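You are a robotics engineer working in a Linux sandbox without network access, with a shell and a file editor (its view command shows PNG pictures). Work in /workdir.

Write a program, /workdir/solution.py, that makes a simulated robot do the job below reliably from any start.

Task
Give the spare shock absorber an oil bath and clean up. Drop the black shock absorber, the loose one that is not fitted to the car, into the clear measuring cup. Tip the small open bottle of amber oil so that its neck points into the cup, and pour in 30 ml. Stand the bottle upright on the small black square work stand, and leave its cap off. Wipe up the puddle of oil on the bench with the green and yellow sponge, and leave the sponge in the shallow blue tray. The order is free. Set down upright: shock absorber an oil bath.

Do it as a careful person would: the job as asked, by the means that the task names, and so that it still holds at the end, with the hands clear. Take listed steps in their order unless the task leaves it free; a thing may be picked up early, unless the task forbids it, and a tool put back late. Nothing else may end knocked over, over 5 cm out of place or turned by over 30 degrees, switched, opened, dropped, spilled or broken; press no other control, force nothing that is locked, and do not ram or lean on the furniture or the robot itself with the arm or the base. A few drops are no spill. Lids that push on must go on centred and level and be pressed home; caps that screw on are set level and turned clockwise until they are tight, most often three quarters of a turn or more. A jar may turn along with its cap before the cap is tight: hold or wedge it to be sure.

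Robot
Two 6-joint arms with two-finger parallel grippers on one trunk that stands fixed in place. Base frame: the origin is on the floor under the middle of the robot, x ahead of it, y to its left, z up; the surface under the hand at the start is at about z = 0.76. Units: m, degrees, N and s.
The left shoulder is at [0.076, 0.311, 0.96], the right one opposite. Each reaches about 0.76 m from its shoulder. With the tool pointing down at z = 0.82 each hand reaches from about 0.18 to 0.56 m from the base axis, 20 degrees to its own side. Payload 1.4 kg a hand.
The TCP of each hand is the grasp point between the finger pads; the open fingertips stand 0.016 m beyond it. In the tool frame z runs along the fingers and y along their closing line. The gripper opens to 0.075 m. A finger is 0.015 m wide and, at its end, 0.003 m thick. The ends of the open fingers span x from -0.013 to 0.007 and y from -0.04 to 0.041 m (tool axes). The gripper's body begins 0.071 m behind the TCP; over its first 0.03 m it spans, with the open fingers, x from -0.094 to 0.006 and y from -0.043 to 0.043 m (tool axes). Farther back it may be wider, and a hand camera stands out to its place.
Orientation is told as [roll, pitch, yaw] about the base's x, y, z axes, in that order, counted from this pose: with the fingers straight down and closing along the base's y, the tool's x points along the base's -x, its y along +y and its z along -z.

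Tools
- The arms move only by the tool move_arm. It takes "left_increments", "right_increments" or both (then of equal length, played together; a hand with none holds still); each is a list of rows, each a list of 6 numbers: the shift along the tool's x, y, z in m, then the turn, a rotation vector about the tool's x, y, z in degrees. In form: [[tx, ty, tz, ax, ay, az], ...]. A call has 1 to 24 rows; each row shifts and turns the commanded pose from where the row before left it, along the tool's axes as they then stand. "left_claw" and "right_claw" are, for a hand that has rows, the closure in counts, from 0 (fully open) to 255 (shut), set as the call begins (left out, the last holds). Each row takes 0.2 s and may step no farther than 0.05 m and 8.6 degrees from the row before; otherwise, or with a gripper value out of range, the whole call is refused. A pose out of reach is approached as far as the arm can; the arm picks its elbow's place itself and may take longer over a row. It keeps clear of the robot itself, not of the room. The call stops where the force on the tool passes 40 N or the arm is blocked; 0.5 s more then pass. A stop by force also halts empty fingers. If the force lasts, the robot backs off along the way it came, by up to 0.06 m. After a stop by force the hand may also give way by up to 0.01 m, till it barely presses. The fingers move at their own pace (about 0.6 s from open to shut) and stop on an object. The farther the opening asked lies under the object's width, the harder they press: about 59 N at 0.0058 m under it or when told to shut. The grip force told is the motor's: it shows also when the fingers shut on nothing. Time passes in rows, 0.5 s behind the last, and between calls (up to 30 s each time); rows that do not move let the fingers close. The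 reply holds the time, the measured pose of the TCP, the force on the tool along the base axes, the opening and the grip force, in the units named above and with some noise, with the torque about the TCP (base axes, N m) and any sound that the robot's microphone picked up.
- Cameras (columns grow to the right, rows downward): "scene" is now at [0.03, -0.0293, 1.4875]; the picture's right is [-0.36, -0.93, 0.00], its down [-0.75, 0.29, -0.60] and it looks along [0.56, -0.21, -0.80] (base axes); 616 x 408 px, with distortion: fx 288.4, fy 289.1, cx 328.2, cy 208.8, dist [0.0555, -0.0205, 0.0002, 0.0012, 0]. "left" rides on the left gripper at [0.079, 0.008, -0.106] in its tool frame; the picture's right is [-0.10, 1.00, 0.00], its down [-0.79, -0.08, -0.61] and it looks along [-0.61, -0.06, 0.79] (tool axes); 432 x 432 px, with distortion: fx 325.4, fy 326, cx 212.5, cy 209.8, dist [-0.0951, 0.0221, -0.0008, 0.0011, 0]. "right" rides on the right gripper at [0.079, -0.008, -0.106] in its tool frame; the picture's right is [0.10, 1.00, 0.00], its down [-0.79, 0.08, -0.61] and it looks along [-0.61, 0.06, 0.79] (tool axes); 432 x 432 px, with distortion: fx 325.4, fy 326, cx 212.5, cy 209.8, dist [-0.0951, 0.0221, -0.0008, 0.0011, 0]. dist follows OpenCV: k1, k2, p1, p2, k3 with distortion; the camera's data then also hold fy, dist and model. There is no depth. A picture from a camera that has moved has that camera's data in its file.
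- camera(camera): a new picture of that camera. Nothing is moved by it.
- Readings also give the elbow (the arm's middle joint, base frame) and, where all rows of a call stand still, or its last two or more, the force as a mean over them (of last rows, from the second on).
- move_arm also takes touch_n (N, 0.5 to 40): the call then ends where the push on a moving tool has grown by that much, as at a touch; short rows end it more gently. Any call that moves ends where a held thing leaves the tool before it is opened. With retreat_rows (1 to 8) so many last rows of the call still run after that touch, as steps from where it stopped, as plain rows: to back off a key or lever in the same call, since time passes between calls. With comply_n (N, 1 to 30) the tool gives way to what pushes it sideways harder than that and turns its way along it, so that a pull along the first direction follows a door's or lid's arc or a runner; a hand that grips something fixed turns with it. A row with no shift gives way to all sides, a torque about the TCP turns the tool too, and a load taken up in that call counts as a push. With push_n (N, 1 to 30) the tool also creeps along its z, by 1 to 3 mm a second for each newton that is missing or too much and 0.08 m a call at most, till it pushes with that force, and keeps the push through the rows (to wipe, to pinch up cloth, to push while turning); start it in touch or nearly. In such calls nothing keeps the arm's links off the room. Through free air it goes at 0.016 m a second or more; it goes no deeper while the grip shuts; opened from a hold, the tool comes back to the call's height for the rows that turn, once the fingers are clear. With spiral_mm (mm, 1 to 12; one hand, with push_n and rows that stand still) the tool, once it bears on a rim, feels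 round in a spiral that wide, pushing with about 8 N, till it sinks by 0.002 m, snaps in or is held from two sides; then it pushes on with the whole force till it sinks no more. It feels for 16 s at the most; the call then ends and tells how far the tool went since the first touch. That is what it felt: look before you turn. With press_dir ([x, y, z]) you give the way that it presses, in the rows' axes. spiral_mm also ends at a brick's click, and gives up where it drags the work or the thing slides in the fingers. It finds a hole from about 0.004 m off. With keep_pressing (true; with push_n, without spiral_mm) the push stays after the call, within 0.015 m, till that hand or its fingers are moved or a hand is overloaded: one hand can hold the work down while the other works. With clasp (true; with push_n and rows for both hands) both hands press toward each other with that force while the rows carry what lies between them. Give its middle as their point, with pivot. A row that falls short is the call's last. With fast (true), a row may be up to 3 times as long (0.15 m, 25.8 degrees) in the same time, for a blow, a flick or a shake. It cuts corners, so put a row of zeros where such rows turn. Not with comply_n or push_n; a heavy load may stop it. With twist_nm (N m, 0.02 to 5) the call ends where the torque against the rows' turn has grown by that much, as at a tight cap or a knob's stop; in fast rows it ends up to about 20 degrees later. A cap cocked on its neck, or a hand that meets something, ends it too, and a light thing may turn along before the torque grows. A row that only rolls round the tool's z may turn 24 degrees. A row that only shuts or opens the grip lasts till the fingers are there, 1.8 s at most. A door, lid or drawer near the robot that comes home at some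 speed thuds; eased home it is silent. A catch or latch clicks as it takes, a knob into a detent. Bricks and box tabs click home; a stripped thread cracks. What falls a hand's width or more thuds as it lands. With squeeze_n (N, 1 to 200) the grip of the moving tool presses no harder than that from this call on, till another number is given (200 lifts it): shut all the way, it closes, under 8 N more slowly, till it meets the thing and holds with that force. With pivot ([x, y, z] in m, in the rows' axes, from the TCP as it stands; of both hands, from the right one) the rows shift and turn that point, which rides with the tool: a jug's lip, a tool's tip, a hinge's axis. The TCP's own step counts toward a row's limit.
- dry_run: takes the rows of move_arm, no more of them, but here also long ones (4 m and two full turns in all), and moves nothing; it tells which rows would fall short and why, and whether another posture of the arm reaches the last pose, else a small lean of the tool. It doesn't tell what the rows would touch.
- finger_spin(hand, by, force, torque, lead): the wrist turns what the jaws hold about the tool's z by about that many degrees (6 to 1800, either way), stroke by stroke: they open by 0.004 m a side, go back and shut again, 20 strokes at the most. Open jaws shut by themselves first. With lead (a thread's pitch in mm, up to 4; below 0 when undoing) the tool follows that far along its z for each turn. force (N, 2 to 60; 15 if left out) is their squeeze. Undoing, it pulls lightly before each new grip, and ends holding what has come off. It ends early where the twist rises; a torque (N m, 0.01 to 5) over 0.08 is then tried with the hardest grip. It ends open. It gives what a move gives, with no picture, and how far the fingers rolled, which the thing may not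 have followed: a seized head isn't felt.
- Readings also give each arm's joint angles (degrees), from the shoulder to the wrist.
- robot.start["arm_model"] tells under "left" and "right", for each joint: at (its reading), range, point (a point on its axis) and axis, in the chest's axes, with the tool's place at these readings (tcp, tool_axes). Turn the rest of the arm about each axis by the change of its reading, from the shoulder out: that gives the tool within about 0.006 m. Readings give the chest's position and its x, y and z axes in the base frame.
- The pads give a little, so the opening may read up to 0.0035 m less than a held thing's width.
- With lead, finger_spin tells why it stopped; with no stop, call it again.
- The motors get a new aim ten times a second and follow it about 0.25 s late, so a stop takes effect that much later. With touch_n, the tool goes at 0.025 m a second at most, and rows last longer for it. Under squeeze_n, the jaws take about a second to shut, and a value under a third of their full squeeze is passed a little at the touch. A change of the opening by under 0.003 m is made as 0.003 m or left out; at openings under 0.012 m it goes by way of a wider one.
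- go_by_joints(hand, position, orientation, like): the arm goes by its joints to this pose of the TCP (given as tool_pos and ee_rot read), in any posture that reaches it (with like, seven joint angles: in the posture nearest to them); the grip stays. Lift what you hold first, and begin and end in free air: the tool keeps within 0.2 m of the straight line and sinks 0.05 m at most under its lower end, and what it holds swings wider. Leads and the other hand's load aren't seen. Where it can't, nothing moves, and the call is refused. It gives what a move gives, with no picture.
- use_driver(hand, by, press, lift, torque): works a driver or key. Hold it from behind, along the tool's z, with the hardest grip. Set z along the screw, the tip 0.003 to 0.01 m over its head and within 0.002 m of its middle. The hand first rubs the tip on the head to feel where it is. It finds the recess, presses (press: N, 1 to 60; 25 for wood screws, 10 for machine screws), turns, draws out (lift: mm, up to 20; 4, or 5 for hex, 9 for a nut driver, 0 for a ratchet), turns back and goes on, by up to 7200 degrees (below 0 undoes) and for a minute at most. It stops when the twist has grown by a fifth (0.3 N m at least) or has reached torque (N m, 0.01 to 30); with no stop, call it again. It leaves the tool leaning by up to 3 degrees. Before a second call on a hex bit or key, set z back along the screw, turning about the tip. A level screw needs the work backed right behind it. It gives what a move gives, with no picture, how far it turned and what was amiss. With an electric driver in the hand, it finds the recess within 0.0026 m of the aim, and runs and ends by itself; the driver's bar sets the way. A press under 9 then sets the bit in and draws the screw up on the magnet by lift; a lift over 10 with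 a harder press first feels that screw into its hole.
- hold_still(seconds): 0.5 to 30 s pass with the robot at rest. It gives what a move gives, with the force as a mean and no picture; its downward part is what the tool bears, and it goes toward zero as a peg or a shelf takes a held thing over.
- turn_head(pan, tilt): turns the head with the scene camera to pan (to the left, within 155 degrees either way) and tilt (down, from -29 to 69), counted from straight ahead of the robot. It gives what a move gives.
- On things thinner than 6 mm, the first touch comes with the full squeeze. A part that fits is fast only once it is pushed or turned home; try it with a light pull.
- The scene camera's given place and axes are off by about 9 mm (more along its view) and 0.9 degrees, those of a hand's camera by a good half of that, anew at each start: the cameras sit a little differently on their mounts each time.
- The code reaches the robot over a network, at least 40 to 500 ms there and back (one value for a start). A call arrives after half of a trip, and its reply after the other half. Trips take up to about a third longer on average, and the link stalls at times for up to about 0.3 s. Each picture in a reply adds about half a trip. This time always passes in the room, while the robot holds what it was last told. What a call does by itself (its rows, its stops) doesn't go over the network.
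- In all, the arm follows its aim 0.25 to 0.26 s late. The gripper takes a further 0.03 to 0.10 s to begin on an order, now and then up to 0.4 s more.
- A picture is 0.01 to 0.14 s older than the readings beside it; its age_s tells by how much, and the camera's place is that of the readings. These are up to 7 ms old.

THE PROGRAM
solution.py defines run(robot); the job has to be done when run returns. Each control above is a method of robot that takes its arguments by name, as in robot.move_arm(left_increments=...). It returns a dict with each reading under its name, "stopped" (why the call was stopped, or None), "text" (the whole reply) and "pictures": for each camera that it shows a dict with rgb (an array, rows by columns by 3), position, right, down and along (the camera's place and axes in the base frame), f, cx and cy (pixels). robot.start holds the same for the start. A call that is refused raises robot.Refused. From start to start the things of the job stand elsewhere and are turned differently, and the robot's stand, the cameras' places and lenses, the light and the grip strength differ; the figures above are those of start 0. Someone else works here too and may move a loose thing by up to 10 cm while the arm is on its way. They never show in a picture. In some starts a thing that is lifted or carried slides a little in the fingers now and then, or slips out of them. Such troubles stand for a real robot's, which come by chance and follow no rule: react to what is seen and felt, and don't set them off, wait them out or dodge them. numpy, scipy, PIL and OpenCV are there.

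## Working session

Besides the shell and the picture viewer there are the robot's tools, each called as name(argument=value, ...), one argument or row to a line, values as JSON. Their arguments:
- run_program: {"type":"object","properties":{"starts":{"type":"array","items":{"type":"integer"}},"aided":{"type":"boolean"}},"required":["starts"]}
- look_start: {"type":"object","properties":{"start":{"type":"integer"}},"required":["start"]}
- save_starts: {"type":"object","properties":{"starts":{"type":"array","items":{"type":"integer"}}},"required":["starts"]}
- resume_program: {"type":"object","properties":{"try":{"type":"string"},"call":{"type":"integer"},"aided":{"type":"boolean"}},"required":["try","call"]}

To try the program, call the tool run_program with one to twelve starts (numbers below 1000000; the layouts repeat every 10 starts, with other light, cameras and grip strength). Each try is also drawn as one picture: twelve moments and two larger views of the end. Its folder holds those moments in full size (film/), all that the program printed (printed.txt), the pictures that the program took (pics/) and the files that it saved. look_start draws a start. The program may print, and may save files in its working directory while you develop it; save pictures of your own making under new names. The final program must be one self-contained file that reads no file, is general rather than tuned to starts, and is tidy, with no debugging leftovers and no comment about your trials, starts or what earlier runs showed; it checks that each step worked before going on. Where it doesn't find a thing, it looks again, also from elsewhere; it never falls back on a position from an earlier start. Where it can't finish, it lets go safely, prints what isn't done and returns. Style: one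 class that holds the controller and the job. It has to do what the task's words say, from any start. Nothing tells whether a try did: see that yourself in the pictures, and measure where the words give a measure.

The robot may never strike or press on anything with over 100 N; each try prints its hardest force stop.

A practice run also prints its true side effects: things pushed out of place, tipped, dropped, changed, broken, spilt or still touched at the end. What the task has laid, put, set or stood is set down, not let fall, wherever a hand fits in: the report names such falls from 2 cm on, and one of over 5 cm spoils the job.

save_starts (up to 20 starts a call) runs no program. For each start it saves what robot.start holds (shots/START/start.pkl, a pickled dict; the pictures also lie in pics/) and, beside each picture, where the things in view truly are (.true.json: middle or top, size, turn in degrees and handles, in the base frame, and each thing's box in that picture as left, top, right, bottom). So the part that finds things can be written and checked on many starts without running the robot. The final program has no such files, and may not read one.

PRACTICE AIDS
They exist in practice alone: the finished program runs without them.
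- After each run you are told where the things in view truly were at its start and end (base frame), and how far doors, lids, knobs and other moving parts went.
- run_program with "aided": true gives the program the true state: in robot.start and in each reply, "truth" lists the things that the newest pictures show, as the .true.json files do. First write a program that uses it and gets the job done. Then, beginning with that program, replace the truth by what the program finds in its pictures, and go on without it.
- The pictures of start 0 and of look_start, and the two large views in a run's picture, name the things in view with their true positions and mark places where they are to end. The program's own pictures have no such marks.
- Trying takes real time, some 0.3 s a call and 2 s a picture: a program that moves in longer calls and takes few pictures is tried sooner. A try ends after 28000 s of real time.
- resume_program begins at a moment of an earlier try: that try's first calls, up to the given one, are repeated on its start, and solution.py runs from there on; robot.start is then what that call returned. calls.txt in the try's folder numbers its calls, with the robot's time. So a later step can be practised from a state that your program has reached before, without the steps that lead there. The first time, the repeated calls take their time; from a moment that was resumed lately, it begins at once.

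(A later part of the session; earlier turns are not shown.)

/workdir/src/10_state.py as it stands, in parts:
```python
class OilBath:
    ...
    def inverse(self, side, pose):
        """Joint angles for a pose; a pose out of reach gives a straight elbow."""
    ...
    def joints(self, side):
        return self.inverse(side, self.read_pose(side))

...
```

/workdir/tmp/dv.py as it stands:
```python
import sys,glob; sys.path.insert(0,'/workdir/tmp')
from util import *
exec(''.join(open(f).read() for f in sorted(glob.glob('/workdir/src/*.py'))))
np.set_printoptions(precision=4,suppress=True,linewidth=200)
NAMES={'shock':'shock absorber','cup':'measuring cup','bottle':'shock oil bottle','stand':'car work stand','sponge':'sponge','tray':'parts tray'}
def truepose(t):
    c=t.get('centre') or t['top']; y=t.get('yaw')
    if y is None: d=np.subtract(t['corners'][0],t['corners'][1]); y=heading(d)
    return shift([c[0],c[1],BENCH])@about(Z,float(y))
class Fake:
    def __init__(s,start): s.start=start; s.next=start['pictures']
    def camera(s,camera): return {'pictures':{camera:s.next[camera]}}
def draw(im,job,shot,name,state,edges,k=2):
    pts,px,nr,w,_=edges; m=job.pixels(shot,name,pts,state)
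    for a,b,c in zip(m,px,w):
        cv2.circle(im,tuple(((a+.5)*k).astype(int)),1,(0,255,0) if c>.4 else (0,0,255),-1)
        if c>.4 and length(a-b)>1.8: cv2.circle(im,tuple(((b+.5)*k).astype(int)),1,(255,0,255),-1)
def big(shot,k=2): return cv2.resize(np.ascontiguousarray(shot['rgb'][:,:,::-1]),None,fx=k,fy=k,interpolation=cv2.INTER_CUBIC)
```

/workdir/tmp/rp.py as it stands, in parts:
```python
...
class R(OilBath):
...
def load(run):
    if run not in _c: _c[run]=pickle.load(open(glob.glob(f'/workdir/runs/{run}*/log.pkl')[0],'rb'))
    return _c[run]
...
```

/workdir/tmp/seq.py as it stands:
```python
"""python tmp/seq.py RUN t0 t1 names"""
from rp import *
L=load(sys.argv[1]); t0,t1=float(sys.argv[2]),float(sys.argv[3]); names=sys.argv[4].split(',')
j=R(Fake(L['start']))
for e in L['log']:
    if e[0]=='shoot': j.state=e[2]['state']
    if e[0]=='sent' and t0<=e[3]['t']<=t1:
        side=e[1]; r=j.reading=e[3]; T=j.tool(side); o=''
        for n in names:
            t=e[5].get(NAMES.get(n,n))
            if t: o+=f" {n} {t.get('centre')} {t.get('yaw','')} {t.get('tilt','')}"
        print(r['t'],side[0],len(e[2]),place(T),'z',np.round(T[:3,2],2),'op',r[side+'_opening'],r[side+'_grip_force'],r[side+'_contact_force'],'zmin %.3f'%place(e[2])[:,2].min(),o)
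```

View /workdir/runs/016_start35/film.png

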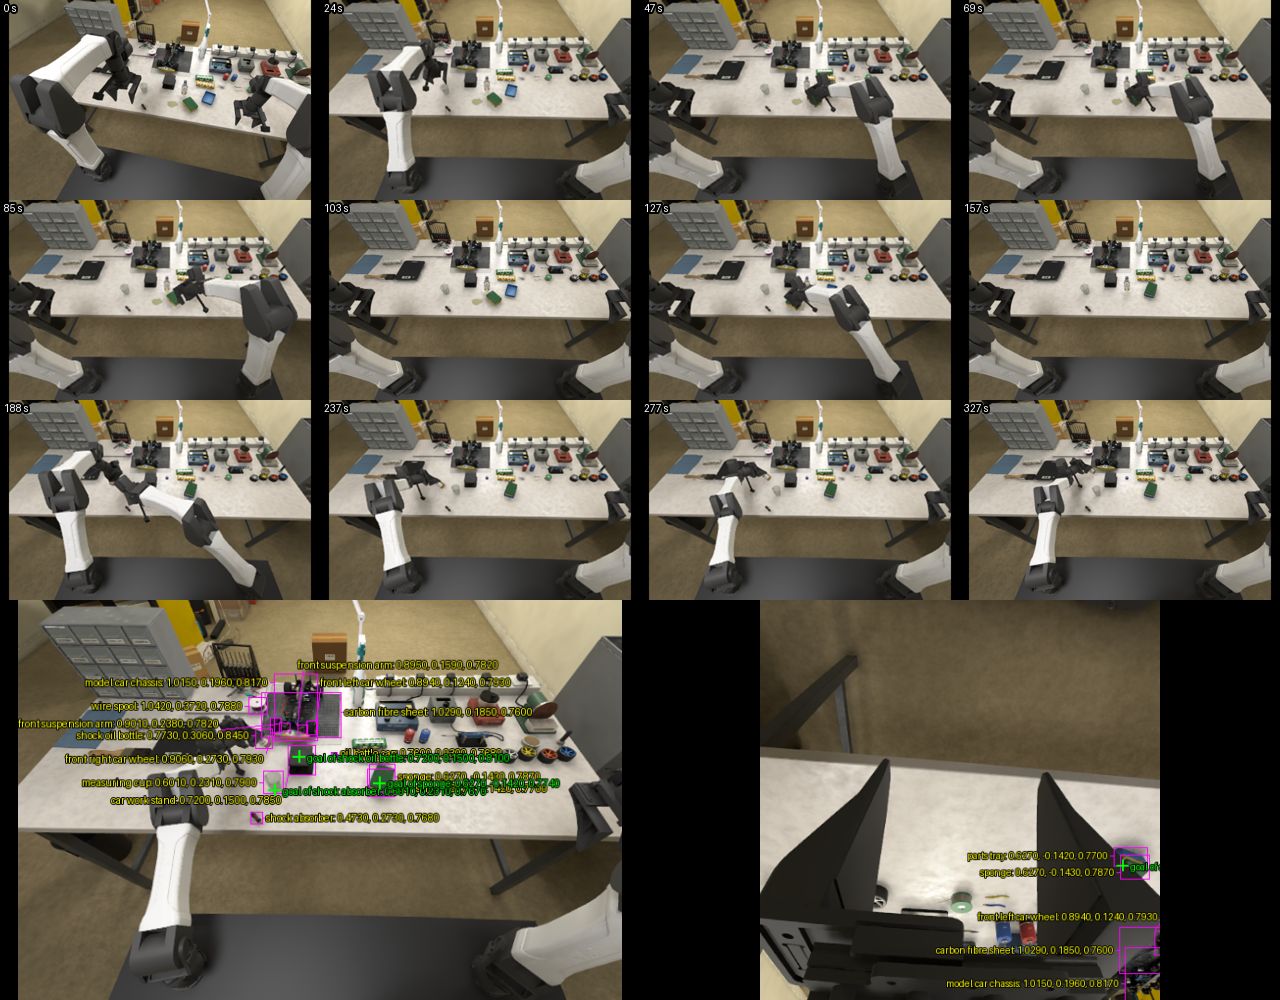

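```bash
cd /workdir/tmp && cat > jq.py <<'EOF'
"""python tmp/jq.py RUN t0 t1 side : commanded vs reached joints"""
from rp import *
L=load(sys.argv[1]); t0,t1=float(sys.argv[2]),float(sys.argv[3])
j=R(Fake(L['start']))
np.set_printoptions(precision=1,suppress=True,linewidth=200)
for e in L['log']:
    if e[0]=='shoot': j.state=e[2]['state']
    if e[0]=='sent' and t0<=e[3]['t']<=t1 and e[1]==sys.argv[4]:
        side=e[1]; r=j.reading=e[3]
        q=j.inverse(side,e[2])
        print(r['t'],len(e[2]),'cmd',q[-1],'got',j.joints(side),'rd',r[side+'_joint angles'],'min',q.min(0),'max',q.max(0),r['stopped'] or '')
EOF
python jq.py 016_start35 176 235 left; python -c "
import pickle
L=pickle.load(open('/workdir/runs/016_start35/log.pkl','rb'))
m=L['start']['arm_model']['left']
for k,v in m.items(): print(k,v)"
```

```text
176.4 6 cmd [-26.2  51.7  59.    3.8   1.2  -0.7] got [-25.7  53.9  58.8   4.6   1.   -0.7] rd [25.7, 53.9, 0.0, 72.5, -9.1, 91.0, 0.7] min [-26.2  51.7  59.   -1.1   1.2  -0.7] max [-26.2  55.3  61.3   3.8   1.2  -0.7] 
182.0 16 cmd [  7.1  46.1  47.   59.5 -20.9  70.6] got [  7.3  46.9  46.2  60.1 -21.3  70.3] rd [-7.3, 46.9, 0.0, 60.1, 46.3, 68.7, -70.3] min [-23.8  39.9  47.    6.  -21.7   2.6] max [ 7.1 49.8 64.4 59.5 -1.5 70.6] 
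193.0 8 cmd [ 4.4 45.1 53.6 52.2 -9.9 72. ] got [ 2.8 47.4 56.5 48.8 -3.5 73.7] rd [-2.8, 47.3, 0.0, 70.4, 35.0, 86.5, -73.7] min [  0.3  44.7  52.2  44.3 -14.4  71.6] max [ 5.2 48.  60.2 54.9  5.  75.4] 
195.2 7 cmd [ 3.3 45.7 55.6 49.5 -5.6 72.6] got [ 2.8 47.3 56.7 48.7 -3.5 73.7] rd [-2.8, 47.3, 0.0, 70.4, 35.0, 86.5, -73.7] min [-0.8 44.8 55.6 44.  -5.6 72.6] max [ 3.3 48.4 59.7 49.5  9.1 76. ] 
197.4 7 cmd [ 2.1 46.  56.5 48.3 -1.3 73.3] got [ 2.8 47.4 56.6 48.8 -3.5 73.7] rd [-2.8, 47.4, 0.0, 70.4, 35.0, 86.5, -73.7] min [-1.9 45.5 56.5 43.5 -1.3 73.3] max [ 2.1 48.8 59.9 48.3 13.4 76.7] 
199.5 7 cmd [ 1.  46.4 57.2 47.1  3.  73.9] got [ 2.8 47.4 56.7 48.7 -3.5 73.8] rd [-2.8, 47.4, 0.0, 70.4, 35.0, 86.5, -73.7] min [-3.4 46.2 57.2 42.5  3.  73.9] max [ 1.  49.3 60.  47.1 18.3 77.4] 
201.7 8 cmd [-0.1 47.2 58.3 45.2  7.2 74.6] got [ 2.8 47.4 56.7 48.7 -3.5 73.8] rd [-2.8, 47.4, 0.0, 70.4, 35.0, 86.5, -73.7] min [-4.4 46.3 58.3 41.3  3.9 74.4] max [ 0.2 50.1 60.9 46.5 22.5 78.2] 
204.0 9 cmd [-1.2 47.5 58.5 44.7 11.5 75.3] got [ 2.7 47.6 57.  49.7 -5.4 74.3] rd [-2.7, 47.6, 0.0, 70.8, 35.9, 84.6, -74.3] min [-5.4 46.7 58.1 40.5  3.5 74.8] max [ 0.3 50.7 61.2 47.  26.7 79.6] 
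206.5 9 cmd [-2.2 47.9 58.7 44.  15.7 76.1] got [  3.3  47.7  57.2  50.6 -10.2  73.8] rd [-3.3, 47.7, 0.0, 70.9, 36.8, 79.7, -73.9] min [-6.3 46.3 57.9 39.6  3.1 73.5] max [ 0.4 51.5 61.3 47.3 30.8 80. ] 
209.5 13 cmd [-3.2 48.6 59.1 42.9 19.8 76.9] got [  5.   48.8  55.8  51.8 -18.2  73.2] rd [-4.9, 48.8, 0.0, 69.5, 38.1, 71.9, -73.1] min [-7.2 46.2 55.4 38.5 -2.3 72.4] max [ 1.8 52.3 60.6 48.4 34.9 81.1] 
212.5 15 cmd [-5.6 51.  55.9 44.3 24.6 76.5] got [  9.   55.5  46.7  60.6 -39.7  70.5] rd [-9.0, 55.5, 0.0, 60.6, 46.8, 50.3, -70.6] min [-9.4 46.6 49.  40.5 -8.8 69.7] max [ 2.1 55.2 56.9 55.4 39.6 80.8] 
215.5 22 cmd [-6.7 51.1 57.5 42.8 28.5 77.4] got [ 18.5  75.4   9.2  88.6 -70.2  72.9] rd [-18.5, 75.2, 0.0, 23.4, 74.5, 19.8, -72.9] min [-10.4  44.3  44.4  38.7 -30.7  65. ] max [ 7.1 55.5 58.4 60.8 43.3 82. ] 
217.1 9 cmd [  4.1  44.3  46.9  60.  -17.9  68.6] got [ 18.7  76.2   8.2  89.1 -71.2  73.1] rd [-18.7, 76.0, 0.0, 22.2, 75.1, 18.8, -73.1] min [ -5.2  44.3  46.   46.2 -30.3  65.1] max [ 7.  48.7 56.4 60.8 20.3 75.2] 
227.4 24 cmd [ 25.6  23.9 101.   -1.3 -39.4  17.6] got [ 18.8  76.8   9.7  88.6 -71.8  72.9] rd [-18.8, 76.8, 0.0, 23.3, 74.9, 18.2, -73.1] min [  6.7  23.9  13.5  -1.3 -72.6  17.6] max [ 25.6  71.4 101.   85.7 -26.   73.2] 
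230.2 10 cmd [ 25.5  12.2 116.2 -10.8  -8.3   4.2] got [ 23.2  49.   69.1  14.7 -53.   24.3] rd [-23.2, 49.0, 0.0, 82.9, 0.9, 37.0, -24.2] min [ 25.5  12.2 104.  -10.8 -35.5   4.2] max [ 26.1  21.8 116.2  -3.6  -8.3  15.4] 
232.9 20 cmd [  4.5  46.8  45.3  60.5 -17.9  68.6] got [ 16.1  76.6   9.6  73.6 -70.2  58.2] rd [-16.1, 76.8, 0.0, 23.0, 60.2, 19.8, -58.3] min [  4.5  16.4  45.3  -9.4 -51.5   6.9] max [ 25.4  46.8 111.4  60.5 -16.   68.6] 
234.4 24 cmd [ 24.5  21.2 105.2  -6.  -30.2  12.3] got [ 16.9  73.2  33.2  27.8 -84.8  23.6] rd [-16.9, 73.0, 0.0, 47.2, 13.5, 5.2, -23.3] min [  6.6  21.2  14.8  -6.  -71.1  12.3] max [ 24.5  70.8 105.2  70.7 -25.7  67.7] 
at [4.43, 9.94, 0.0, 82.1, 87.61, 90.43, 4.4]
range [[-148.0, 173.0], [-88.0, 118.0], [0.0, 0.0], [2.0, 175.0], [-88.0, 88.0], [2.0, 178.0], [-118.0, 118.0]]
point [[0.06, 0.3, -0.0409], [0.0799, 0.2984, 0.0], [0.0799, 0.2984, 0.0], [0.1254, 0.2949, 0.26], [0.3716, 0.2758, 0.3113], [0.4114, 0.2728, 0.2375], [0.3723, 0.2761, 0.202]]
axis [[0.0, 0.0, -1.0], [0.0773, 0.997, 0.0], [0.0, 0.0, 0.0], [0.0773, 0.997, 0.0], [0.0773, 0.997, 0.0], [0.997, -0.0773, 0.006], [-0.0066, -0.007, 1.0]]
slides [False, False, False, False, False, False, False]
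tcp [0.3291, 0.277, 0.0707]
tool_axes [[-1.0, 0.0006, -0.0066], [0.0005, 1.0, 0.007], [0.0066, 0.007, -1.0]]
```

```bash
cd /workdir && awk '/== stand_bottle/{f=1} f' runs/016_start36/out.txt | grep -v -E "^     (sponge|tray)" | cut -c1-170 | head -30;  awk '/== pour/{f=1} f' runs/016_start36/out.txt | grep -E "^     (bottle|cup)|pulse|^#" | cut -c1-170 | sed -n 1,75p
```

```text
== stand_bottle 310.0
#73 left t=314.8
     bottle ok q0.75 s0.01 u0.60 e(7 14 -1) t25/26
     stand ok q0.69 s0.20 u1.51 e(8 14 0)
#74 left t=320.8
     bottle ok q0.78 s0.03 u0.74 e(8 10 2) t5/7
     stand ok q0.71 s0.62 u8.04 e(8 14 0)
  releasing bottle e(9 17 1) t4/4 [0.712, 0.058, 0.865] 4 tool [0.7214 0.0746 0.8688] open 0.0419 [-7.3, 3.1, 3.5]
#75 left t=331.7
     left ok q0.79 s0.03 u0.03 
     bottle ok q0.85 s1.18 u1.35 e(7 16 0)
== regroup 331.7
  TROUBLE RuntimeError('the left arm was held back')
== bathe_shock 338.0
  TROUBLE RuntimeError('the left arm was held back')
== regroup 339.1
  TROUBLE RuntimeError('the left arm was held back')
== bathe_shock 340.0
  TROUBLE RuntimeError('the left arm was held back')
== regroup 340.9
  TROUBLE RuntimeError('the left arm was held back')
== bathe_shock 341.7
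  TROUBLE RuntimeError('the left arm was held back')
== regroup 342.9
  TROUBLE RuntimeError('the left arm was held back')
== bathe_shock 343.7
  TROUBLE RuntimeError('the left arm was held back')
== regroup 344.6
  TROUBLE RuntimeError('the left arm was held back')
== bathe_shock 345.4
#46 left t=246.3
     bottle ok q0.86 s2.59 u3.97 e(11 12 0)
#47 left t=248.8
     bottle ok q0.88 s0.74 u1.70 e(11 13 0)
#48 left t=255.8
     bottle ok q0.86 s0.01 u0.27 e(10 12 3) t1/2
#49 right t=270.1
     cup ok q0.77 s0.21 u2.95 e(5 11 0)
#50 right t=270.1
     cup ok q0.77 s0.16 u0.68 e(5 11 0)
#51 left t=270.1
     bottle ok q0.84 s0.02 u0.56 e(5 16 -0) t31/32
#52 right t=273.3
     cup ok q0.83 s0.14 u6.19 e(-1 6 0)
  pulse 56.0 60.0 0 0.0 0.0
#53 left t=273.3
     bottle ok q0.73 s0.23 u0.81 e(5 14 -1) t41/42
#54 right t=276.0
     cup ok q0.83 s0.12 u1.87 e(-1 6 0)
  pulse 60.0 64.0 0 0.0 0.0
#55 left t=276.0
     bottle ok q0.70 s1.86 u0.35 e(5 14 -1) t45/46
#56 right t=278.7
     cup ok q0.80 s0.02 u0.36 e(-1 6 0)
  pulse 64.0 68.0 0 0.0 0.0
#57 left t=278.7
     bottle ok q0.86 s0.10 u1.45 e(5 14 -2) t49/50
#58 right t=281.4
     cup ok q0.77 s0.02 u0.28 e(-1 6 0)
  pulse 68.0 72.0 0 0.0 0.0
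#59 left t=281.4
     bottle ok q0.90 s0.05 u1.50 e(4 14 -1) t53/54
#60 right t=284.1
     cup ok q0.80 s0.04 u0.86 e(-2 6 0)
  pulse 72.0 76.0 0 0.0 0.0
#61 left t=284.1
     bottle ok q0.92 s0.03 u1.31 e(5 13 -2) t57/58
#62 right t=286.9
     cup ok q0.64 s0.11 u1.42 e(-2 5 0)
  pulse 76.0 80.0 0 0.0 0.0
#63 left t=286.9
     bottle ok q0.65 s1.85 u0.06 e(5 12 -3) t61/62
#64 right t=289.6
     cup ok q0.83 s0.02 u1.17 e(-3 4 0)
  pulse 80.0 84.0 0 0.0 0.0
#65 left t=289.6
     bottle ok q0.65 s1.77 u0.08 e(5 13 -2) t65/66
#66 right t=292.3
     cup ok q0.85 s0.03 u0.48 e(-3 4 0)
  pulse 84.0 88.0 0 0.0 0.0
#67 left t=292.3
     bottle ok q0.63 s1.67 u0.11 e(4 12 -3) t69/70
#68 right t=295.1
     cup ok q0.69 s0.17 u1.74 e(-3 4 0)
  pulse 88.0 92.0 0 3.1414 3.1414
#69 left t=295.1
     bottle ok q0.67 s1.36 u0.14 e(4 12 -2) t73/74
#70 right t=298.2
     cup ok q0.61 s0.12 u1.73 e(-3 4 0)
  pulse 90.4293 107.216 0 11.0254 14.1668
#71 left t=298.2
     bottle ok q0.56 s1.20 u0.03 e(4 12 -3) t75/77
#72 right t=301.3
     cup ok q0.54 s0.04 u0.07 e(-3 3 0)
  pulse 101.7033 108.0 1 16.748 30.9147
#73 left t=314.8
     bottle ok q0.75 s0.01 u0.60 e(7 14 -1) t25/26
#74 left t=320.8
     bottle ok q0.78 s0.03 u0.74 e(8 10 2) t5/7
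#75 left t=331.7
     bottle ok q0.85 s1.18 u1.35 e(7 16 0)
```

```bash
cd /workdir/tmp && python seq.py 016_start36 255 340 cup,bottle | cut -c1-220; python jq.py 016_start36 300 345 left | cut -c1-200
```

```text
255.8 l 6 [ 0.6588 -0.0283  0.8485] z [ 0.67 -0.56 -0.48] op 0.0432 20.4 [0.5, 0.8, -2.7] zmin 0.846  cup [0.569, 0.163, 0.79] 62.0 0 bottle [0.648, -0.041, 0.842] 143.0 2
262.3 l 24 [0.5657 0.1357 0.8979] z [ 0.37  0.35 -0.86] op 0.0432 20.9 [-9.1, 4.3, -2.3] zmin 0.883  cup [0.569, 0.163, 0.79] 62.0 0 bottle [0.56, 0.116, 0.897] -123.0 36
263.3 l 2 [0.5628 0.1406 0.8989] z [ 0.34  0.36 -0.87] op 0.0432 20.7 [-7.5, 3.0, -3.1] zmin 0.901  cup [0.569, 0.163, 0.79] 62.0 0 bottle [0.557, 0.121, 0.898] -120.0 36
268.7 r 24 [0.3846 0.136  0.8719] z [ 0.81  0.05 -0.59] op 0.0746 0.0 [-7.6, -3.4, 0.5] zmin 0.862  cup [0.569, 0.163, 0.79] 62.0 0 bottle [0.551, 0.153, 0.893] -117.0 31
270.1 r 1 [0.3781 0.1374 0.8662] z [ 0.79  0.07 -0.6 ] op 0.0746 0.1 [-0.4, -1.2, -0.3] zmin 0.862  cup [0.569, 0.163, 0.79] 62.0 0 bottle [0.549, 0.141, 0.894] -118.0 32
273.3 l 9 [0.5498 0.1581 0.8602] z [ 0.24  0.28 -0.93] op 0.0426 21.8 [-1.6, 1.8, -2.8] zmin 0.841  cup [0.575, 0.168, 0.79] 60.0 0 bottle [0.545, 0.14, 0.861] -113.0 42
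276.0 l 8 [0.549  0.1539 0.8512] z [ 0.23  0.21 -0.95] op 0.0426 21.6 [6.5, -2.2, -1.0] zmin 0.842  cup [0.575, 0.168, 0.79] 60.0 0 bottle [0.543, 0.138, 0.851] -113.0 46
278.7 l 8 [0.5479 0.1546 0.8383] z [ 0.2   0.15 -0.97] op 0.0426 21.9 [-7.1, 1.7, -2.9] zmin 0.842  cup [0.575, 0.168, 0.79] 60.0 0 bottle [0.542, 0.139, 0.839] -113.0 50
281.4 l 8 [0.5473 0.1517 0.8359] z [ 0.18  0.08 -0.98] op 0.0426 22.3 [5.5, -1.7, -2.2] zmin 0.841  cup [0.575, 0.168, 0.79] 60.0 0 bottle [0.542, 0.136, 0.836] -113.0 54
284.1 l 8 [0.5486 0.1504 0.8372] z [ 0.17  0.01 -0.99] op 0.0426 22.5 [13.3, -4.5, -0.7] zmin 0.841  cup [0.576, 0.169, 0.79] 59.0 0 bottle [0.543, 0.135, 0.838] -114.0 58
286.9 l 8 [0.5467 0.1498 0.8372] z [ 0.14 -0.06 -0.99] op 0.0426 22.3 [-1.3, 0.8, -2.5] zmin 0.841  cup [0.576, 0.17, 0.79] 59.0 0 bottle [0.541, 0.135, 0.839] -114.0 62
289.6 l 8 [0.5457 0.1479 0.8363] z [ 0.12 -0.12 -0.99] op 0.0426 22.0 [-5.4, 1.1, -3.3] zmin 0.842  cup [0.577, 0.171, 0.79] 59.0 0 bottle [0.54, 0.133, 0.838] -114.0 66
292.3 l 8 [0.5461 0.1482 0.8342] z [ 0.1  -0.19 -0.98] op 0.0426 22.0 [8.0, -1.2, -2.1] zmin 0.841  cup [0.577, 0.171, 0.79] 59.0 0 bottle [0.541, 0.134, 0.837] -116.0 70
295.1 l 8 [0.5452 0.1467 0.833 ] z [ 0.08 -0.25 -0.96] op 0.0426 22.0 [7.7, -0.5, -1.3] zmin 0.838  cup [0.577, 0.171, 0.79] 59.0 0 bottle [0.54, 0.132, 0.836] -117.0 74
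298.2 l 10 [0.5452 0.1472 0.8359] z [ 0.08 -0.29 -0.95] op 0.0426 21.1 [-0.7, 0.2, -0.9] zmin 0.841  cup [0.577, 0.171, 0.79] 59.0 0 bottle [0.54, 0.133, 0.839] -119.0 77
301.3 l 10 [0.546  0.1455 0.8367] z [ 0.03 -0.47 -0.88] op 0.0419 21.9 [8.7, 0.5, -0.9] zmin 0.841  cup [0.577, 0.171, 0.79] 59.0 0 bottle [0.541, 0.132, 0.841] -121.0 88
303.9 l 9 [0.5551 0.1569 0.8981] z [ 0.3   0.41 -0.86] op 0.0419 22.1 [-9.1, 5.2, -2.3] zmin 0.848  cup [0.577, 0.171, 0.79] 59.0 0 bottle [0.55, 0.141, 0.897] -111.0 32
309.2 r 24 [ 0.2485 -0.4891  1.0424] z [ 0.03 -0.1  -0.99] op 0.0746 0.0 [0.0, 1.9, -2.8] zmin 0.869  cup [0.577, 0.171, 0.79] 59.0 0 bottle [0.55, 0.135, 0.898] -111.0 33
310.0 r 1 [ 0.2485 -0.4891  1.0425] z [ 0.03 -0.1  -0.99] op 0.0746 0.1 [1.2, 0.6, -0.3] zmin 1.032  cup [0.577, 0.171, 0.79] 59.0 0 bottle [0.55, 0.135, 0.898] -111.0 33
314.8 l 21 [0.6385 0.1574 0.9402] z [ 0.57 -0.17 -0.81] op 0.0419 21.1 [-5.0, 1.0, -2.7] zmin 0.910  cup [0.577, 0.171, 0.79] 59.0 0 bottle [0.63, 0.144, 0.939] 170.0 26
317.5 l 9 [0.7154 0.0844 0.8768] z [ 0.79 -0.26 -0.55] op 0.0419 21.3 [2.8, -1.6, 0.2] zmin 0.898  cup [0.577, 0.171, 0.79] 59.0 0 bottle [0.706, 0.073, 0.872] 169.0 7
318.7 l 2 [0.7152 0.079  0.8689] z [ 0.79 -0.26 -0.55] op 0.0419 21.5 [-15.3, 6.0, 0.3] zmin 0.887  cup [0.577, 0.171, 0.79] 59.0 0 bottle [0.706, 0.067, 0.865] 169.0 7
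319.8 l 2 [0.7154 0.0782 0.8693] z [ 0.79 -0.27 -0.55] op 0.0419 21.1 [1.1, 0.5, 2.7] zmin 0.884  cup [0.577, 0.171, 0.79] 59.0 0 bottle [0.707, 0.067, 0.865] 169.0 7
320.8 l 2 [0.7155 0.0779 0.8693] z [ 0.79 -0.27 -0.55] op 0.0419 21.5 [3.2, 0.0, 2.5] zmin 0.882  cup [0.577, 0.171, 0.79] 59.0 0 bottle [0.707, 0.067, 0.865] 168.0 7
323.0 l 6 [0.7182 0.0714 0.869 ] z [ 0.81 -0.29 -0.51] op 0.0419 21.1 [-9.8, 4.3, 2.5] zmin 0.865  cup [0.577, 0.171, 0.79] 59.0 0 bottle [0.71, 0.063, 0.865] 168.0 5
324.0 l 2 [0.7186 0.0716 0.8688] z [ 0.81 -0.28 -0.51] op 0.0419 21.6 [-13.3, 5.7, 2.5] zmin 0.867  cup [0.577, 0.171, 0.79] 59.0 0 bottle [0.711, 0.063, 0.865] 168.0 5
325.0 l 2 [0.7193 0.0704 0.8695] z [ 0.81 -0.29 -0.5 ] op 0.0419 21.3 [4.9, -2.4, 3.5] zmin 0.867  cup [0.577, 0.171, 0.79] 59.0 0 bottle [0.711, 0.061, 0.865] 168.0 4
326.0 l 2 [0.7193 0.07   0.8694] z [ 0.82 -0.29 -0.5 ] op 0.0419 21.2 [1.3, -0.4, 3.0] zmin 0.867  cup [0.577, 0.171, 0.79] 59.0 0 bottle [0.711, 0.061, 0.865] 168.0 4
328.2 l 8 [0.7201 0.0683 0.8686] z [ 0.82 -0.3  -0.49] op 0.0419 21.5 [-7.3, 3.1, 3.5] zmin 0.854  cup [0.577, 0.171, 0.79] 59.0 0 bottle [0.712, 0.058, 0.865] 167.0 4
329.2 l 1 [0.7111 0.0711 0.8434] z [ 0.79 -0.29 -0.55] op 0.0749 0.0 [-3.5, 1.3, 1.4] zmin 0.854  cup [0.577, 0.171, 0.79] 59.0 0 bottle [0.712, 0.062, 0.864] 167.0 0
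331.7 l 9 [0.6611 0.0885 0.8748] z [ 0.78 -0.28 -0.56] op 0.0749 0.0 [7.2, -2.5, -1.2] zmin 0.856  cup [0.577, 0.171, 0.79] 59.0 0 bottle [0.712, 0.062, 0.864] 167.0 0
333.8 l 6 [0.6511 0.1022 0.9213] z [ 0.74 -0.25 -0.63] op 0.0749 0.0 [0.4, 1.5, -2.6] zmin 0.903  cup [0.577, 0.171, 0.79] 59.0 0 bottle [0.712, 0.062, 0.864] 167.0 0
338.0 l 21 [0.313  0.5119 1.0579] z [ 0.05  0.15 -0.99] op 0.0749 0.0 [5.5, 1.6, 4.0] zmin 0.933  cup [0.577, 0.171, 0.79] 59.0 0 bottle [0.712, 0.062, 0.864] 167.0 0
339.1 l 18 [0.3655 0.5046 1.0701] z [ 0.11  0.24 -0.97] op 0.0749 0.1 [-4.8, -2.2, -4.5] zmin 0.886  cup [0.577, 0.171, 0.79] 59.0 0 bottle [0.712, 0.062, 0.864] 167.0 0
340.0 l 15 [0.3613 0.5126 1.0719] z [ 0.11  0.24 -0.96] op 0.0749 0.0 [0.3, 0.8, -0.2] zmin 0.904  cup [0.577, 0.171, 0.79] 59.0 0 bottle [0.712, 0.062, 0.864] 167.0 0
301.3 10 cmd [ -7.8  57.6  46.3  64.2 -33.3 -78.8] got [ -6.   58.3  45.3  71.2 -28.4 -74.4] rd [6.0, 58.3, 0.0, 59.0, 57.5, 61.6, 74.3] min [-10.5  56.3  41.   64.  -50.7 -80.1] max [ -4.   64.1  47.
303.9 9 cmd [-23.1  53.9  30.8  82.9  25.1 -82.1] got [-22.4  52.5  33.6  84.2  28.5 -78.8] rd [22.4, 52.6, 0.0, 47.2, 70.5, 118.5, 78.8] min [-23.1  51.1  30.8  64.  -27.5 -82.1] max [ -9.3  55.9  48
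314.8 21 cmd [-15.5  55.8  22.6  60.3  -5.    6.2] got [-15.5  57.1  19.6  66.4  -1.9  10. ] rd [15.5, 57.3, 0.0, 33.0, 52.7, 88.1, -10.0] min [-22.6  46.   22.6  54.2  -5.  -76. ] max [-15.5  55.8  4
317.5 9 cmd [-21.   70.2  20.   27.5  -0.2   1.1] got [-20.1  66.   28.5  28.3   0.1   6.4] rd [20.1, 66.0, 0.0, 42.2, 14.5, 90.2, -6.3] min [-21.   55.7  20.   27.5  -2.8   1.1] max [-16.2  70.2  27.
318.7 2 cmd [-21.4  71.6  19.2  27.5  -0.7   1.1] got [-20.5  67.   28.5  27.4  -0.1   6.1] rd [20.5, 67.1, 0.0, 41.9, 13.8, 89.9, -6.1] min [-21.4  71.6  19.2  27.5  -0.7   1.1] max [-21.4  71.6  19.
319.8 2 cmd [-21.4  71.6  19.2  28.5  -1.1   1.1] got [-20.5  67.2  28.   27.7  -0.2   6.1] rd [20.5, 67.2, 0.0, 41.6, 13.9, 89.7, -6.1] min [-21.4  71.6  19.2  28.5  -1.1   1.1] max [-21.4  71.6  19.
320.8 2 cmd [-21.4  71.6  19.2  29.   -1.3   1.1] got [-20.5  67.2  28.   27.5  -0.3   6.1] rd [20.5, 67.2, 0.0, 41.7, 13.8, 89.6, -6.1] min [-21.4  71.6  19.2  29.   -1.3   1.1] max [-21.4  71.6  19.
323.0 6 cmd [-21.8  71.8  22.4  24.1  -1.5   1. ] got [-20.6  66.4  31.6  22.3  -0.9   6.3] rd [20.6, 66.5, 0.0, 45.2, 8.7, 89.2, -6.3] min [-21.8  69.4  22.4  24.1  -1.5   1. ] max [-21.2  71.8  25.8
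324.0 2 cmd [-21.8  71.8  22.4  25.1  -0.6   1. ] got [-20.7  66.6  31.1  22.6  -0.2   6.1] rd [20.7, 66.6, 0.0, 44.9, 8.8, 89.8, -6.1] min [-21.8  71.8  22.4  25.1  -0.6   1. ] max [-21.8  71.8  22.4
325.0 2 cmd [-21.8  71.8  22.4  25.1  -1.1   1. ] got [-20.8  66.5  31.5  21.8  -0.4   6.1] rd [20.8, 66.6, 0.0, 45.2, 8.0, 89.6, -6.1] min [-21.8  71.8  22.4  25.1  -1.1   1. ] max [-21.8  71.8  22.4
326.0 2 cmd [-21.8  71.8  22.4  25.1  -1.4   1. ] got [-20.8  66.5  31.7  21.6  -0.4   6. ] rd [20.8, 66.6, 0.0, 45.3, 7.9, 89.6, -6.0] min [-21.8  71.8  22.4  25.1  -1.4   1. ] max [-21.8  71.8  22.4
328.2 8 cmd [-21.8  72.4  24.2  22.8  -1.5   1. ] got [-20.8  66.2  33.3  19.3  -0.8   6.4] rd [20.8, 66.2, 0.0, 47.0, 5.6, 89.2, -6.4] min [-21.8  68.8  24.2  22.4  -1.5   1. ] max [-21.5  72.4  29.4
329.2 1 cmd [-21.8  72.4  24.2  22.8  -1.5   1. ] got [-20.9  67.7  33.   22.   -0.8   6.3] rd [20.9, 67.9, 0.0, 46.5, 8.4, 89.2, -6.3] min [-21.8  72.4  24.2  22.8  -1.5   1. ] max [-21.8  72.4  24.2
331.7 9 cmd [-21.8  50.5  56.   11.4  -0.9   1. ] got [-20.9  50.3  58.6  14.9  -0.8   6.4] rd [20.9, 50.3, 0.0, 72.3, 1.2, 89.2, -6.4] min [-21.8  50.5  35.4  11.4  -1.6   1. ] max [-21.5  65.6  56. 
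333.8 6 cmd [-21.5  45.9  49.8  26.3  -0.9   5.4] got [-20.9  46.8  51.2  30.1  -0.3  10. ] rd [20.9, 46.8, 0.0, 64.9, 16.3, 89.7, -10.0] min [-21.5  45.9  49.8  16.9  -0.9   5.4] max [-21.5  48.9  56
338.0 21 cmd [ 39.    7.6  70.3 100.5  -1.1  43.1] got [ 30.5  16.3  54.5 101.6   5.3  39.8] rd [-30.5, 16.2, 0.0, 68.3, 87.7, 95.3, -39.8] min [-20.1   7.6  51.1  29.6  -1.1   8.4] max [ 39.   45.1  
339.1 18 cmd [-28.4  55.9  29.2  88.6  -0.4  -9.4] got [ 23.8  22.5  43.7 101.6   9.   37.3] rd [-23.8, 22.5, 0.0, 57.4, 87.8, 99.0, -37.3] min [-28.4  12.7  29.2  88.6  -0.4  -9.4] max [32.6 55.9 62.
340.0 15 cmd [39.   7.8 70.3 99.5 -1.4 43.1] got [ 25.   22.4  43.4 101.6   9.1  38.4] rd [-25.0, 22.4, 0.0, 57.2, 87.8, 99.1, -38.4] min [-24.8   7.8  43.2  83.7  -1.4  -6.5] max [39.  45.9 70.3 99.5
340.9 18 cmd [-28.4  55.9  29.2  88.6  -0.4  -9.4] got [ 22.4  24.6  38.6 101.8  10.8  37.5] rd [-22.4, 24.6, 0.0, 52.5, 87.9, 100.8, -37.5] min [-28.4  12.1  29.2  88.6  -0.4  -9.4] max [32.4 55.9 62
341.7 15 cmd [39.   7.8 70.3 99.5 -1.4 43.1] got [ 23.2  24.5  38.4 101.7  11.2  38.5] rd [-23.2, 24.5, 0.0, 52.3, 87.9, 101.2, -38.5] min [-24.8   7.8  42.5  84.3  -1.4  -6.4] max [39.  46.2 70.3 99.
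342.9 19 cmd [-28.4  55.9  29.2  88.6  -0.4  -9.4] got [ 18.9  28.3  31.  101.4  14.3  37.8] rd [-18.9, 28.3, 0.0, 44.8, 87.7, 104.3, -37.8] min [-28.4  11.1  29.2  88.6  -0.4  -9.4] max [33.3 55.9 64
343.7 16 cmd [39.   7.8 70.3 99.5 -1.4 43.1] got [ 19.6  28.4  30.  101.7  14.6  38.7] rd [-19.6, 28.4, 0.0, 44.0, 87.8, 104.6, -38.8] min [-24.9   7.8  36.4  85.6  -1.4  -6.1] max [39.  47.  70.3 99.
344.6 19 cmd [-28.4  55.9  29.9  88.6  -0.4  -9.4] got [ 17.2  30.6  25.6 101.5  17.   38.6] rd [-17.2, 30.6, 0.0, 39.3, 87.7, 107.0, -38.7] min [-28.4  11.4  29.9  88.6  -0.4  -9.4] max [32.1 55.9 63
```

```bash
cd /workdir/tmp && python rp.py 016_start36:49,52,68,70,72,71 cup,bottle 1.4
```

```text
016_start36 49 cup True [0.77 0.21]
016_start36 52 cup True [0.83 0.14]
016_start36 68 cup True [0.69 0.17]
016_start36 70 cup True [0.61 0.12]
016_start36 72 cup True [0.54 0.04]
016_start36 71 bottle True [0.56 1.2 ]
016_start36 71 cup False None
```

View /workdir/tmp/a.png

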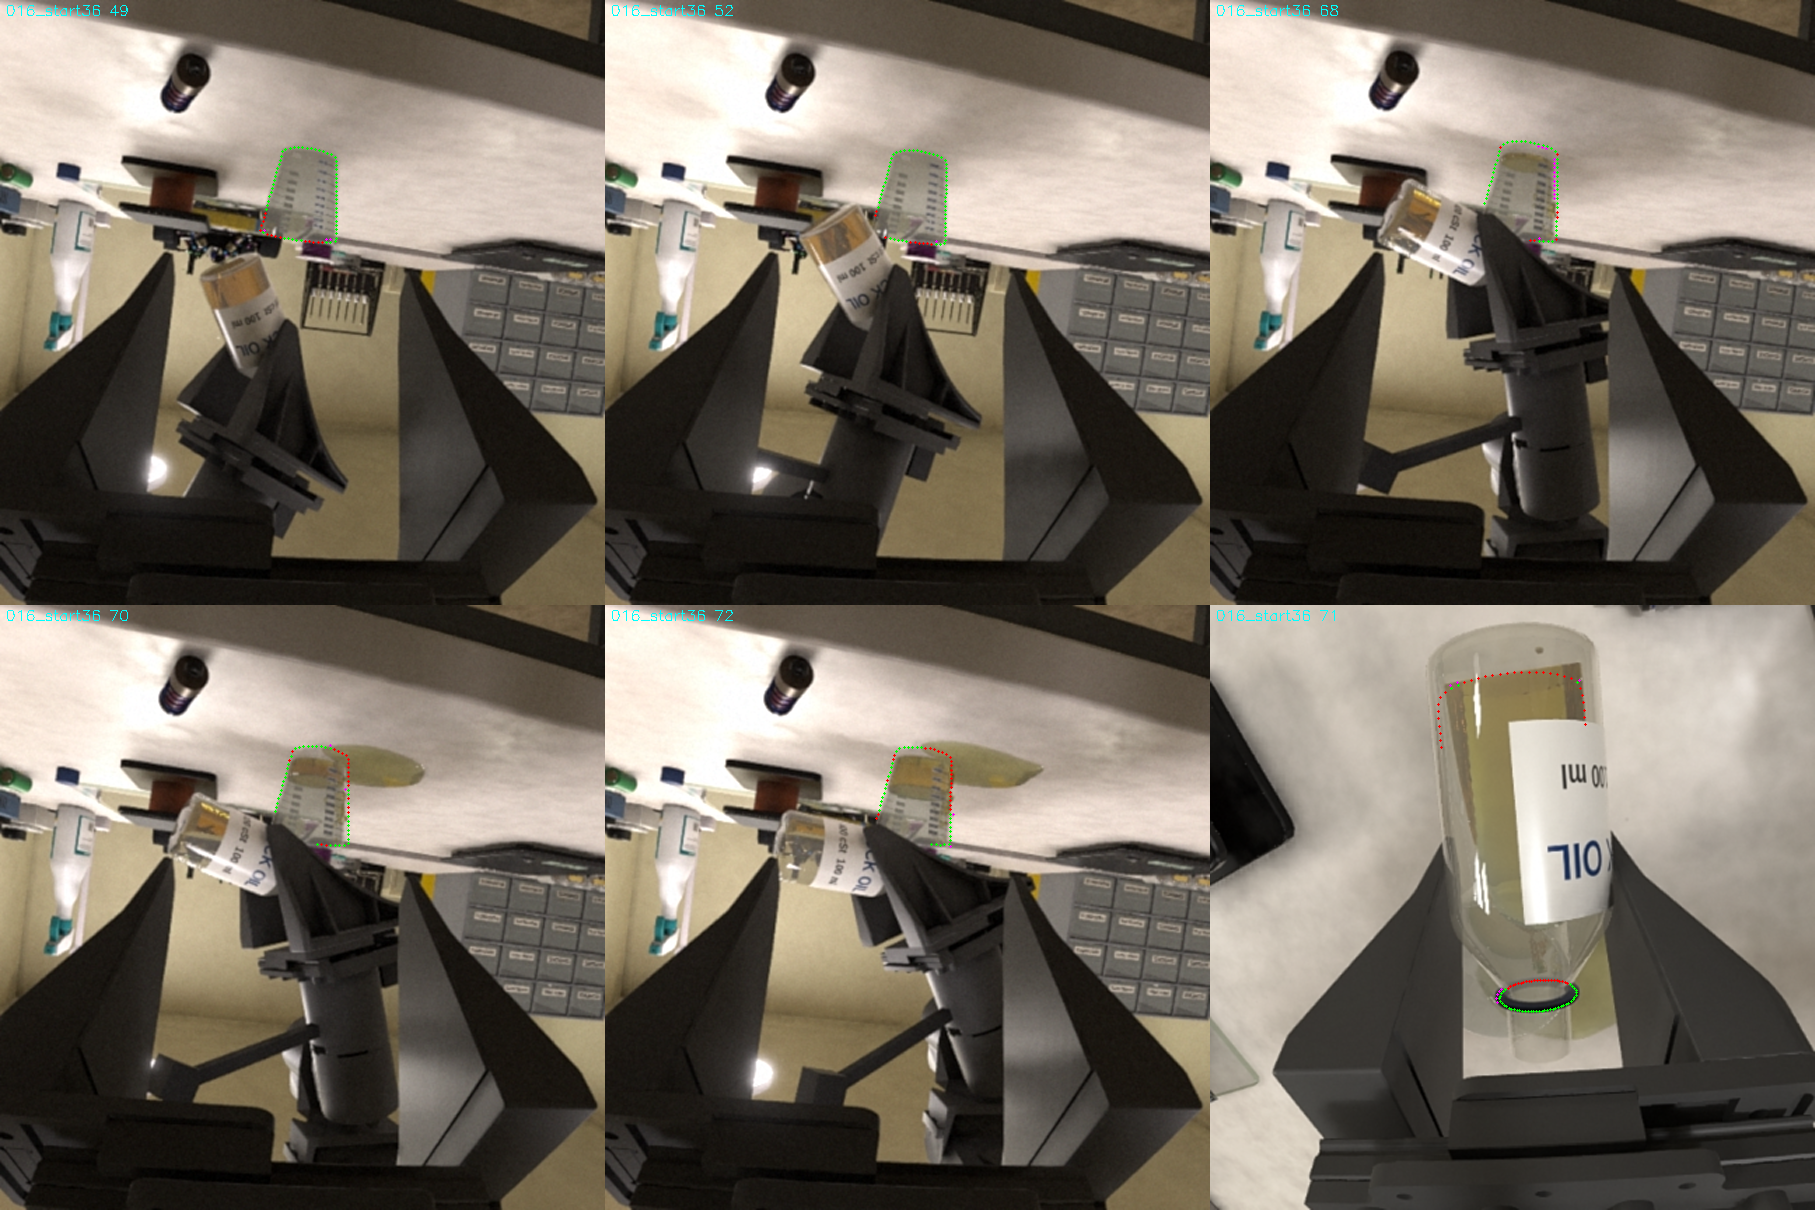

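```bash
cd /workdir && grep -n "" runs/016_start36/calls.txt | sed -n '1,5p;150,175p' | cut -c1-260; cd tmp; python jq.py 016_start36 255 282 left | cut -c1-130; python jq.py 016_start36 255 282 right | cut -c1-130; python - <<'EOF'
import pickle
L=pickle.load(open('/workdir/runs/016_start36/log.pkl','rb'))
for e in L['log']:
    if e[0]=='sent' and 262<e[3]['t']<274: print(e[1],e[3])
EOF
```

```text
1:1 3.4 s move_arm
2:2 4.8 s move_arm
3:3 6.1 s turn_head
4:4 6.2 s camera
5:5 12.7 s move_arm
150:150 268.7 s move_arm
151:151 270.1 s move_arm
152:152 270.2 s camera
153:153 270.5 s camera
154:154 270.7 s camera
155:155 273.3 s move_arm
156:156 273.4 s camera
157:157 273.6 s camera
158:158 276.0 s move_arm
159:159 276.1 s camera
160:160 276.3 s camera
161:161 278.7 s move_arm
162:162 278.8 s camera
163:163 279.0 s camera
164:164 281.4 s move_arm
165:165 281.5 s camera
166:166 281.7 s camera
167:167 284.1 s move_arm
168:168 284.2 s camera
169:169 284.5 s camera
170:170 286.9 s move_arm
171:171 287.0 s camera
172:172 287.2 s camera
173:173 289.6 s move_arm
174:174 289.7 s camera
175:175 290.0 s camera
255.8 6 cmd [-27.8  61.1  44.2  10.1 -13.1   8. ] got [-27.8  62.8  44.9  10.8 -13.1   8. ] rd [27.7, 62.8, 0.0, 58.7, -3.1, 76.9,
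262.3 24 cmd [-23.6  52.3  34.4  78.2  26.4 -79.3] got [-23.7  51.3  36.1  77.9  26.5 -79.1] rd [23.7, 51.4, 0.0, 49.8, 64.2, 116.
263.3 2 cmd [-23.1  53.3  31.9  81.9  26.1 -82.2] got [-23.3  52.3  33.9  81.3  26.4 -81.9] rd [23.3, 52.4, 0.0, 47.5, 67.6, 116.4
273.3 9 cmd [-20.4  50.6  40.8  73.5  15.4 -81.6] got [-19.6  51.3  43.   75.8  19.1 -78.3] rd [19.6, 51.4, 0.0, 56.6, 62.2, 109.1
276.0 8 cmd [-19.2  50.8  43.4  70.6  10.9 -81.3] got [-18.4  51.1  45.5  73.3  14.8 -78.1] rd [18.4, 51.1, 0.0, 59.3, 59.5, 104.8
278.7 8 cmd [-18.1  51.1  45.3  68.1   6.6 -81.1] got [-16.9  51.9  47.   71.5  10.5 -77.5] rd [16.9, 51.9, 0.0, 60.8, 57.7, 100.5
281.4 8 cmd [-16.8  51.4  46.   67.2   2.2 -80.8] got [-15.8  52.3  47.1  71.1   6.1 -77.3] rd [15.8, 52.3, 0.0, 60.9, 57.2, 96.1,
268.7 24 cmd [ 62.4  44.2  65.8  35.5 -39.4  40.8] got [ 62.6  44.1  65.4  38.8 -44.4  42.7] rd [62.6, 44.1, 0.0, 79.2, 24.9, 134.
270.1 1 cmd [ 62.4  44.2  65.8  35.5 -39.4  40.8] got [ 63.   44.2  66.   38.8 -43.2  42.3] rd [63.0, 44.2, 0.0, 79.8, 24.9, 133.3
left {'stopped': None, 't': 262.3, 'left_tool_pos': [0.5609, 0.1189, 0.8996], 'left_ee_rot': [-10.9, -28.1, 61.6], 'left_contact_force': [-9.1, 4.3, -2.3], 'left_ft_torque': [0.05, -0.07, -0.04], 'left_opening': 0.0432, 'left_grip_force': 20.9, 'left_joint angles': [23.7, 51.4, 0.0, 49.8, 64.2, 116.4, 79.1], 'left_elbow': [0.2668, 0.2089, 1.1251], 'right_tool_pos': [0.2488, -0.5035, 1.0303], 'right_ee_rot': [-0.8, -0.6, -2.1], 'right_contact_force': [2.2, -2.3, 1.2], 'right_ft_torque': [0.01, -0.04, 0.02], 'right_opening': 0.0746, 'right_grip_force': 0.0, 'right_joint angles': [-41.3, 8.4, 0.0, 83.9, 86.7, 90.2, -39.1], 'right_elbow': [0.1041, -0.3389, 1.2209], "left joints allow a turn about the tool's z of": [30.0, -30.0], 'chest position':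 [0.0001, -0.0, 0.96], 'chest axes': [[1.0, 0.0, 0.0], [0.0, 1.0, 0.0], [0.0, 0.0, 1.0]], 'head pan, tilt': [0.0, 54.9]}
left {'stopped': None, 't': 263.3, 'left_tool_pos': [0.5582, 0.1238, 0.9006], 'left_ee_rot': [-10.0, -27.4, 64.0], 'left_contact_force': [-7.5, 3.0, -3.1], 'left_ft_torque': [0.04, -0.04, -0.05], 'left_opening': 0.0432, 'left_grip_force': 20.7, 'left_joint angles': [23.3, 52.4, 0.0, 47.5, 67.6, 116.4, 81.8], 'left_elbow': [0.2702, 0.2091, 1.1209], 'right_tool_pos': [0.2487, -0.5035, 1.0303], 'right_ee_rot': [-0.8, -0.6, -2.1], 'right_contact_force': [1.5, -1.4, 2.1], 'right_ft_torque': [0.03, 0.01, -0.04], 'right_opening': 0.0746, 'right_grip_force': 0.1, 'right_joint angles': [-41.3, 8.4, 0.0, 83.9, 86.7, 90.2, -39.1], 'right_elbow': [0.1041, -0.3389, 1.2209], "left joints allow a turn about the tool's z of": [30.0, -30.0], 'chest position': [0.0001, -0.0, 0.96], 'chest axes': [[1.0, 0.0, 0.0], [0.0, 1.0, 0.0], [0.0, 0.0, 1.0]], 'head pan, tilt': [0.0, 54.9]}
right {'stopped': None, 't': 268.7, 'left_tool_pos': [0.5517, 0.153, 0.8959], 'left_ee_rot': [-3.7, -31.7, 60.4], 'left_contact_force': [-7.9, 3.0, -3.3], 'left_ft_torque': [0.23, 0.06, 0.01], 'left_opening': 0.0432, 'left_grip_force': 20.4, 'left_joint angles': [22.0, 52.8, 0.0, 47.8, 70.4, 120.8, 78.9], 'left_elbow': [0.2728, 0.2138, 1.1201], 'right_tool_pos': [0.3866, 0.1236, 0.8663], 'right_ee_rot': [-7.6, -52.2, 10.4], 'right_contact_force': [-7.6, -3.4, 0.5], 'right_ft_torque': [-0.28, -0.28, -0.2], 'right_opening': 0.0746, 'right_grip_force': 0.0, 'right_joint angles': [62.6, 44.1, 0.0, 79.2, 24.9, 134.5, 42.7], 'right_elbow': [0.1539, -0.1191, 1.15], "right joints allow a turn about the tool's z of": [70.0, 0.0], 'chest position': [-0.0001, 0.0001, 0.96], 'chest axes': [[1.0, 0.0, 0.0002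], [0.0, 1.0, -0.0001], [-0.0002, 0.0001, 1.0]], 'head pan, tilt': [0.0, 54.9]}
right {'stopped': None, 't': 270.1, 'left_tool_pos': [0.5503, 0.1439, 0.8973], 'left_ee_rot': [-4.6, -30.8, 60.4], 'left_contact_force': [-0.2, -1.7, -0.2], 'left_mean force': [0.27, -0.22, -0.19], 'left_ft_torque': [0.0, 0.03, 0.0], 'left_opening': 0.0432, 'left_grip_force': 20.3, 'left_joint angles': [22.7, 52.6, 0.0, 47.7, 70.3, 119.8, 79.3], 'left_elbow': [0.272, 0.2111, 1.1201], 'right_tool_pos': [0.3801, 0.1249, 0.8607], 'right_ee_rot': [-7.9, -50.9, 11.9], 'right_contact_force': [-0.4, -1.2, -0.3], 'right_mean force': [-0.44, -1.12, -0.44], 'right_ft_torque': [-0.04, 0.0, -0.01], 'right_opening': 0.0746, 'right_grip_force': 0.1, 'right_joint angles': [63.0, 44.2, 0.0, 79.8, 24.9, 133.3, 42.3], 'right_elbow': [0.153, -0.1181, 1.149], "right joints allow a turn about the tool's z of": [70.0, 0.0], 'the right forearm leant on something, up to 19 N': '', 'chest position': [0.0001, -0.0, 0.96], 'chest axes': [[1.0, 0.0, 0.0], [0.0, 1.0, 0.0], [0.0, 0.0, 1.0]], 'head pan, tilt': [0.0, 54.9]}
left {'stopped': None, 't': 273.3, 'left_tool_pos': [0.5459, 0.1415, 0.863], 'left_ee_rot': [-6.3, -20.5, 61.5], 'left_contact_force': [-1.6, 1.8, -2.8], 'left_ft_torque': [-0.08, 0.0, -0.03], 'left_opening': 0.0426, 'left_grip_force': 21.8, 'left_joint angles': [19.6, 51.4, 0.0, 56.6, 62.2, 109.1, 78.3], 'left_elbow': [0.2731, 0.224, 1.125], 'right_tool_pos': [0.3802, 0.125, 0.8608], 'right_ee_rot': [-7.9, -51.0, 11.9], 'right_contact_force': [-0.4, -1.0, 0.6], 'right_ft_torque': [-0.06, 0.01, 0.04], 'right_opening': 0.0746, 'right_grip_force': 0.0, 'right_joint angles': [63.0, 44.2, 0.0, 79.8, 24.9, 133.3, 42.3], 'right_elbow': [0.153, -0.1181, 1.149], "left joints allow a turn about the tool's z of":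 [10.0, -30.0], 'chest position': [0.0001, -0.0, 0.96], 'chest axes': [[1.0, 0.0, 0.0], [0.0, 1.0, 0.0], [0.0, 0.0, 1.0]], 'head pan, tilt': [0.0, 54.9]}
```

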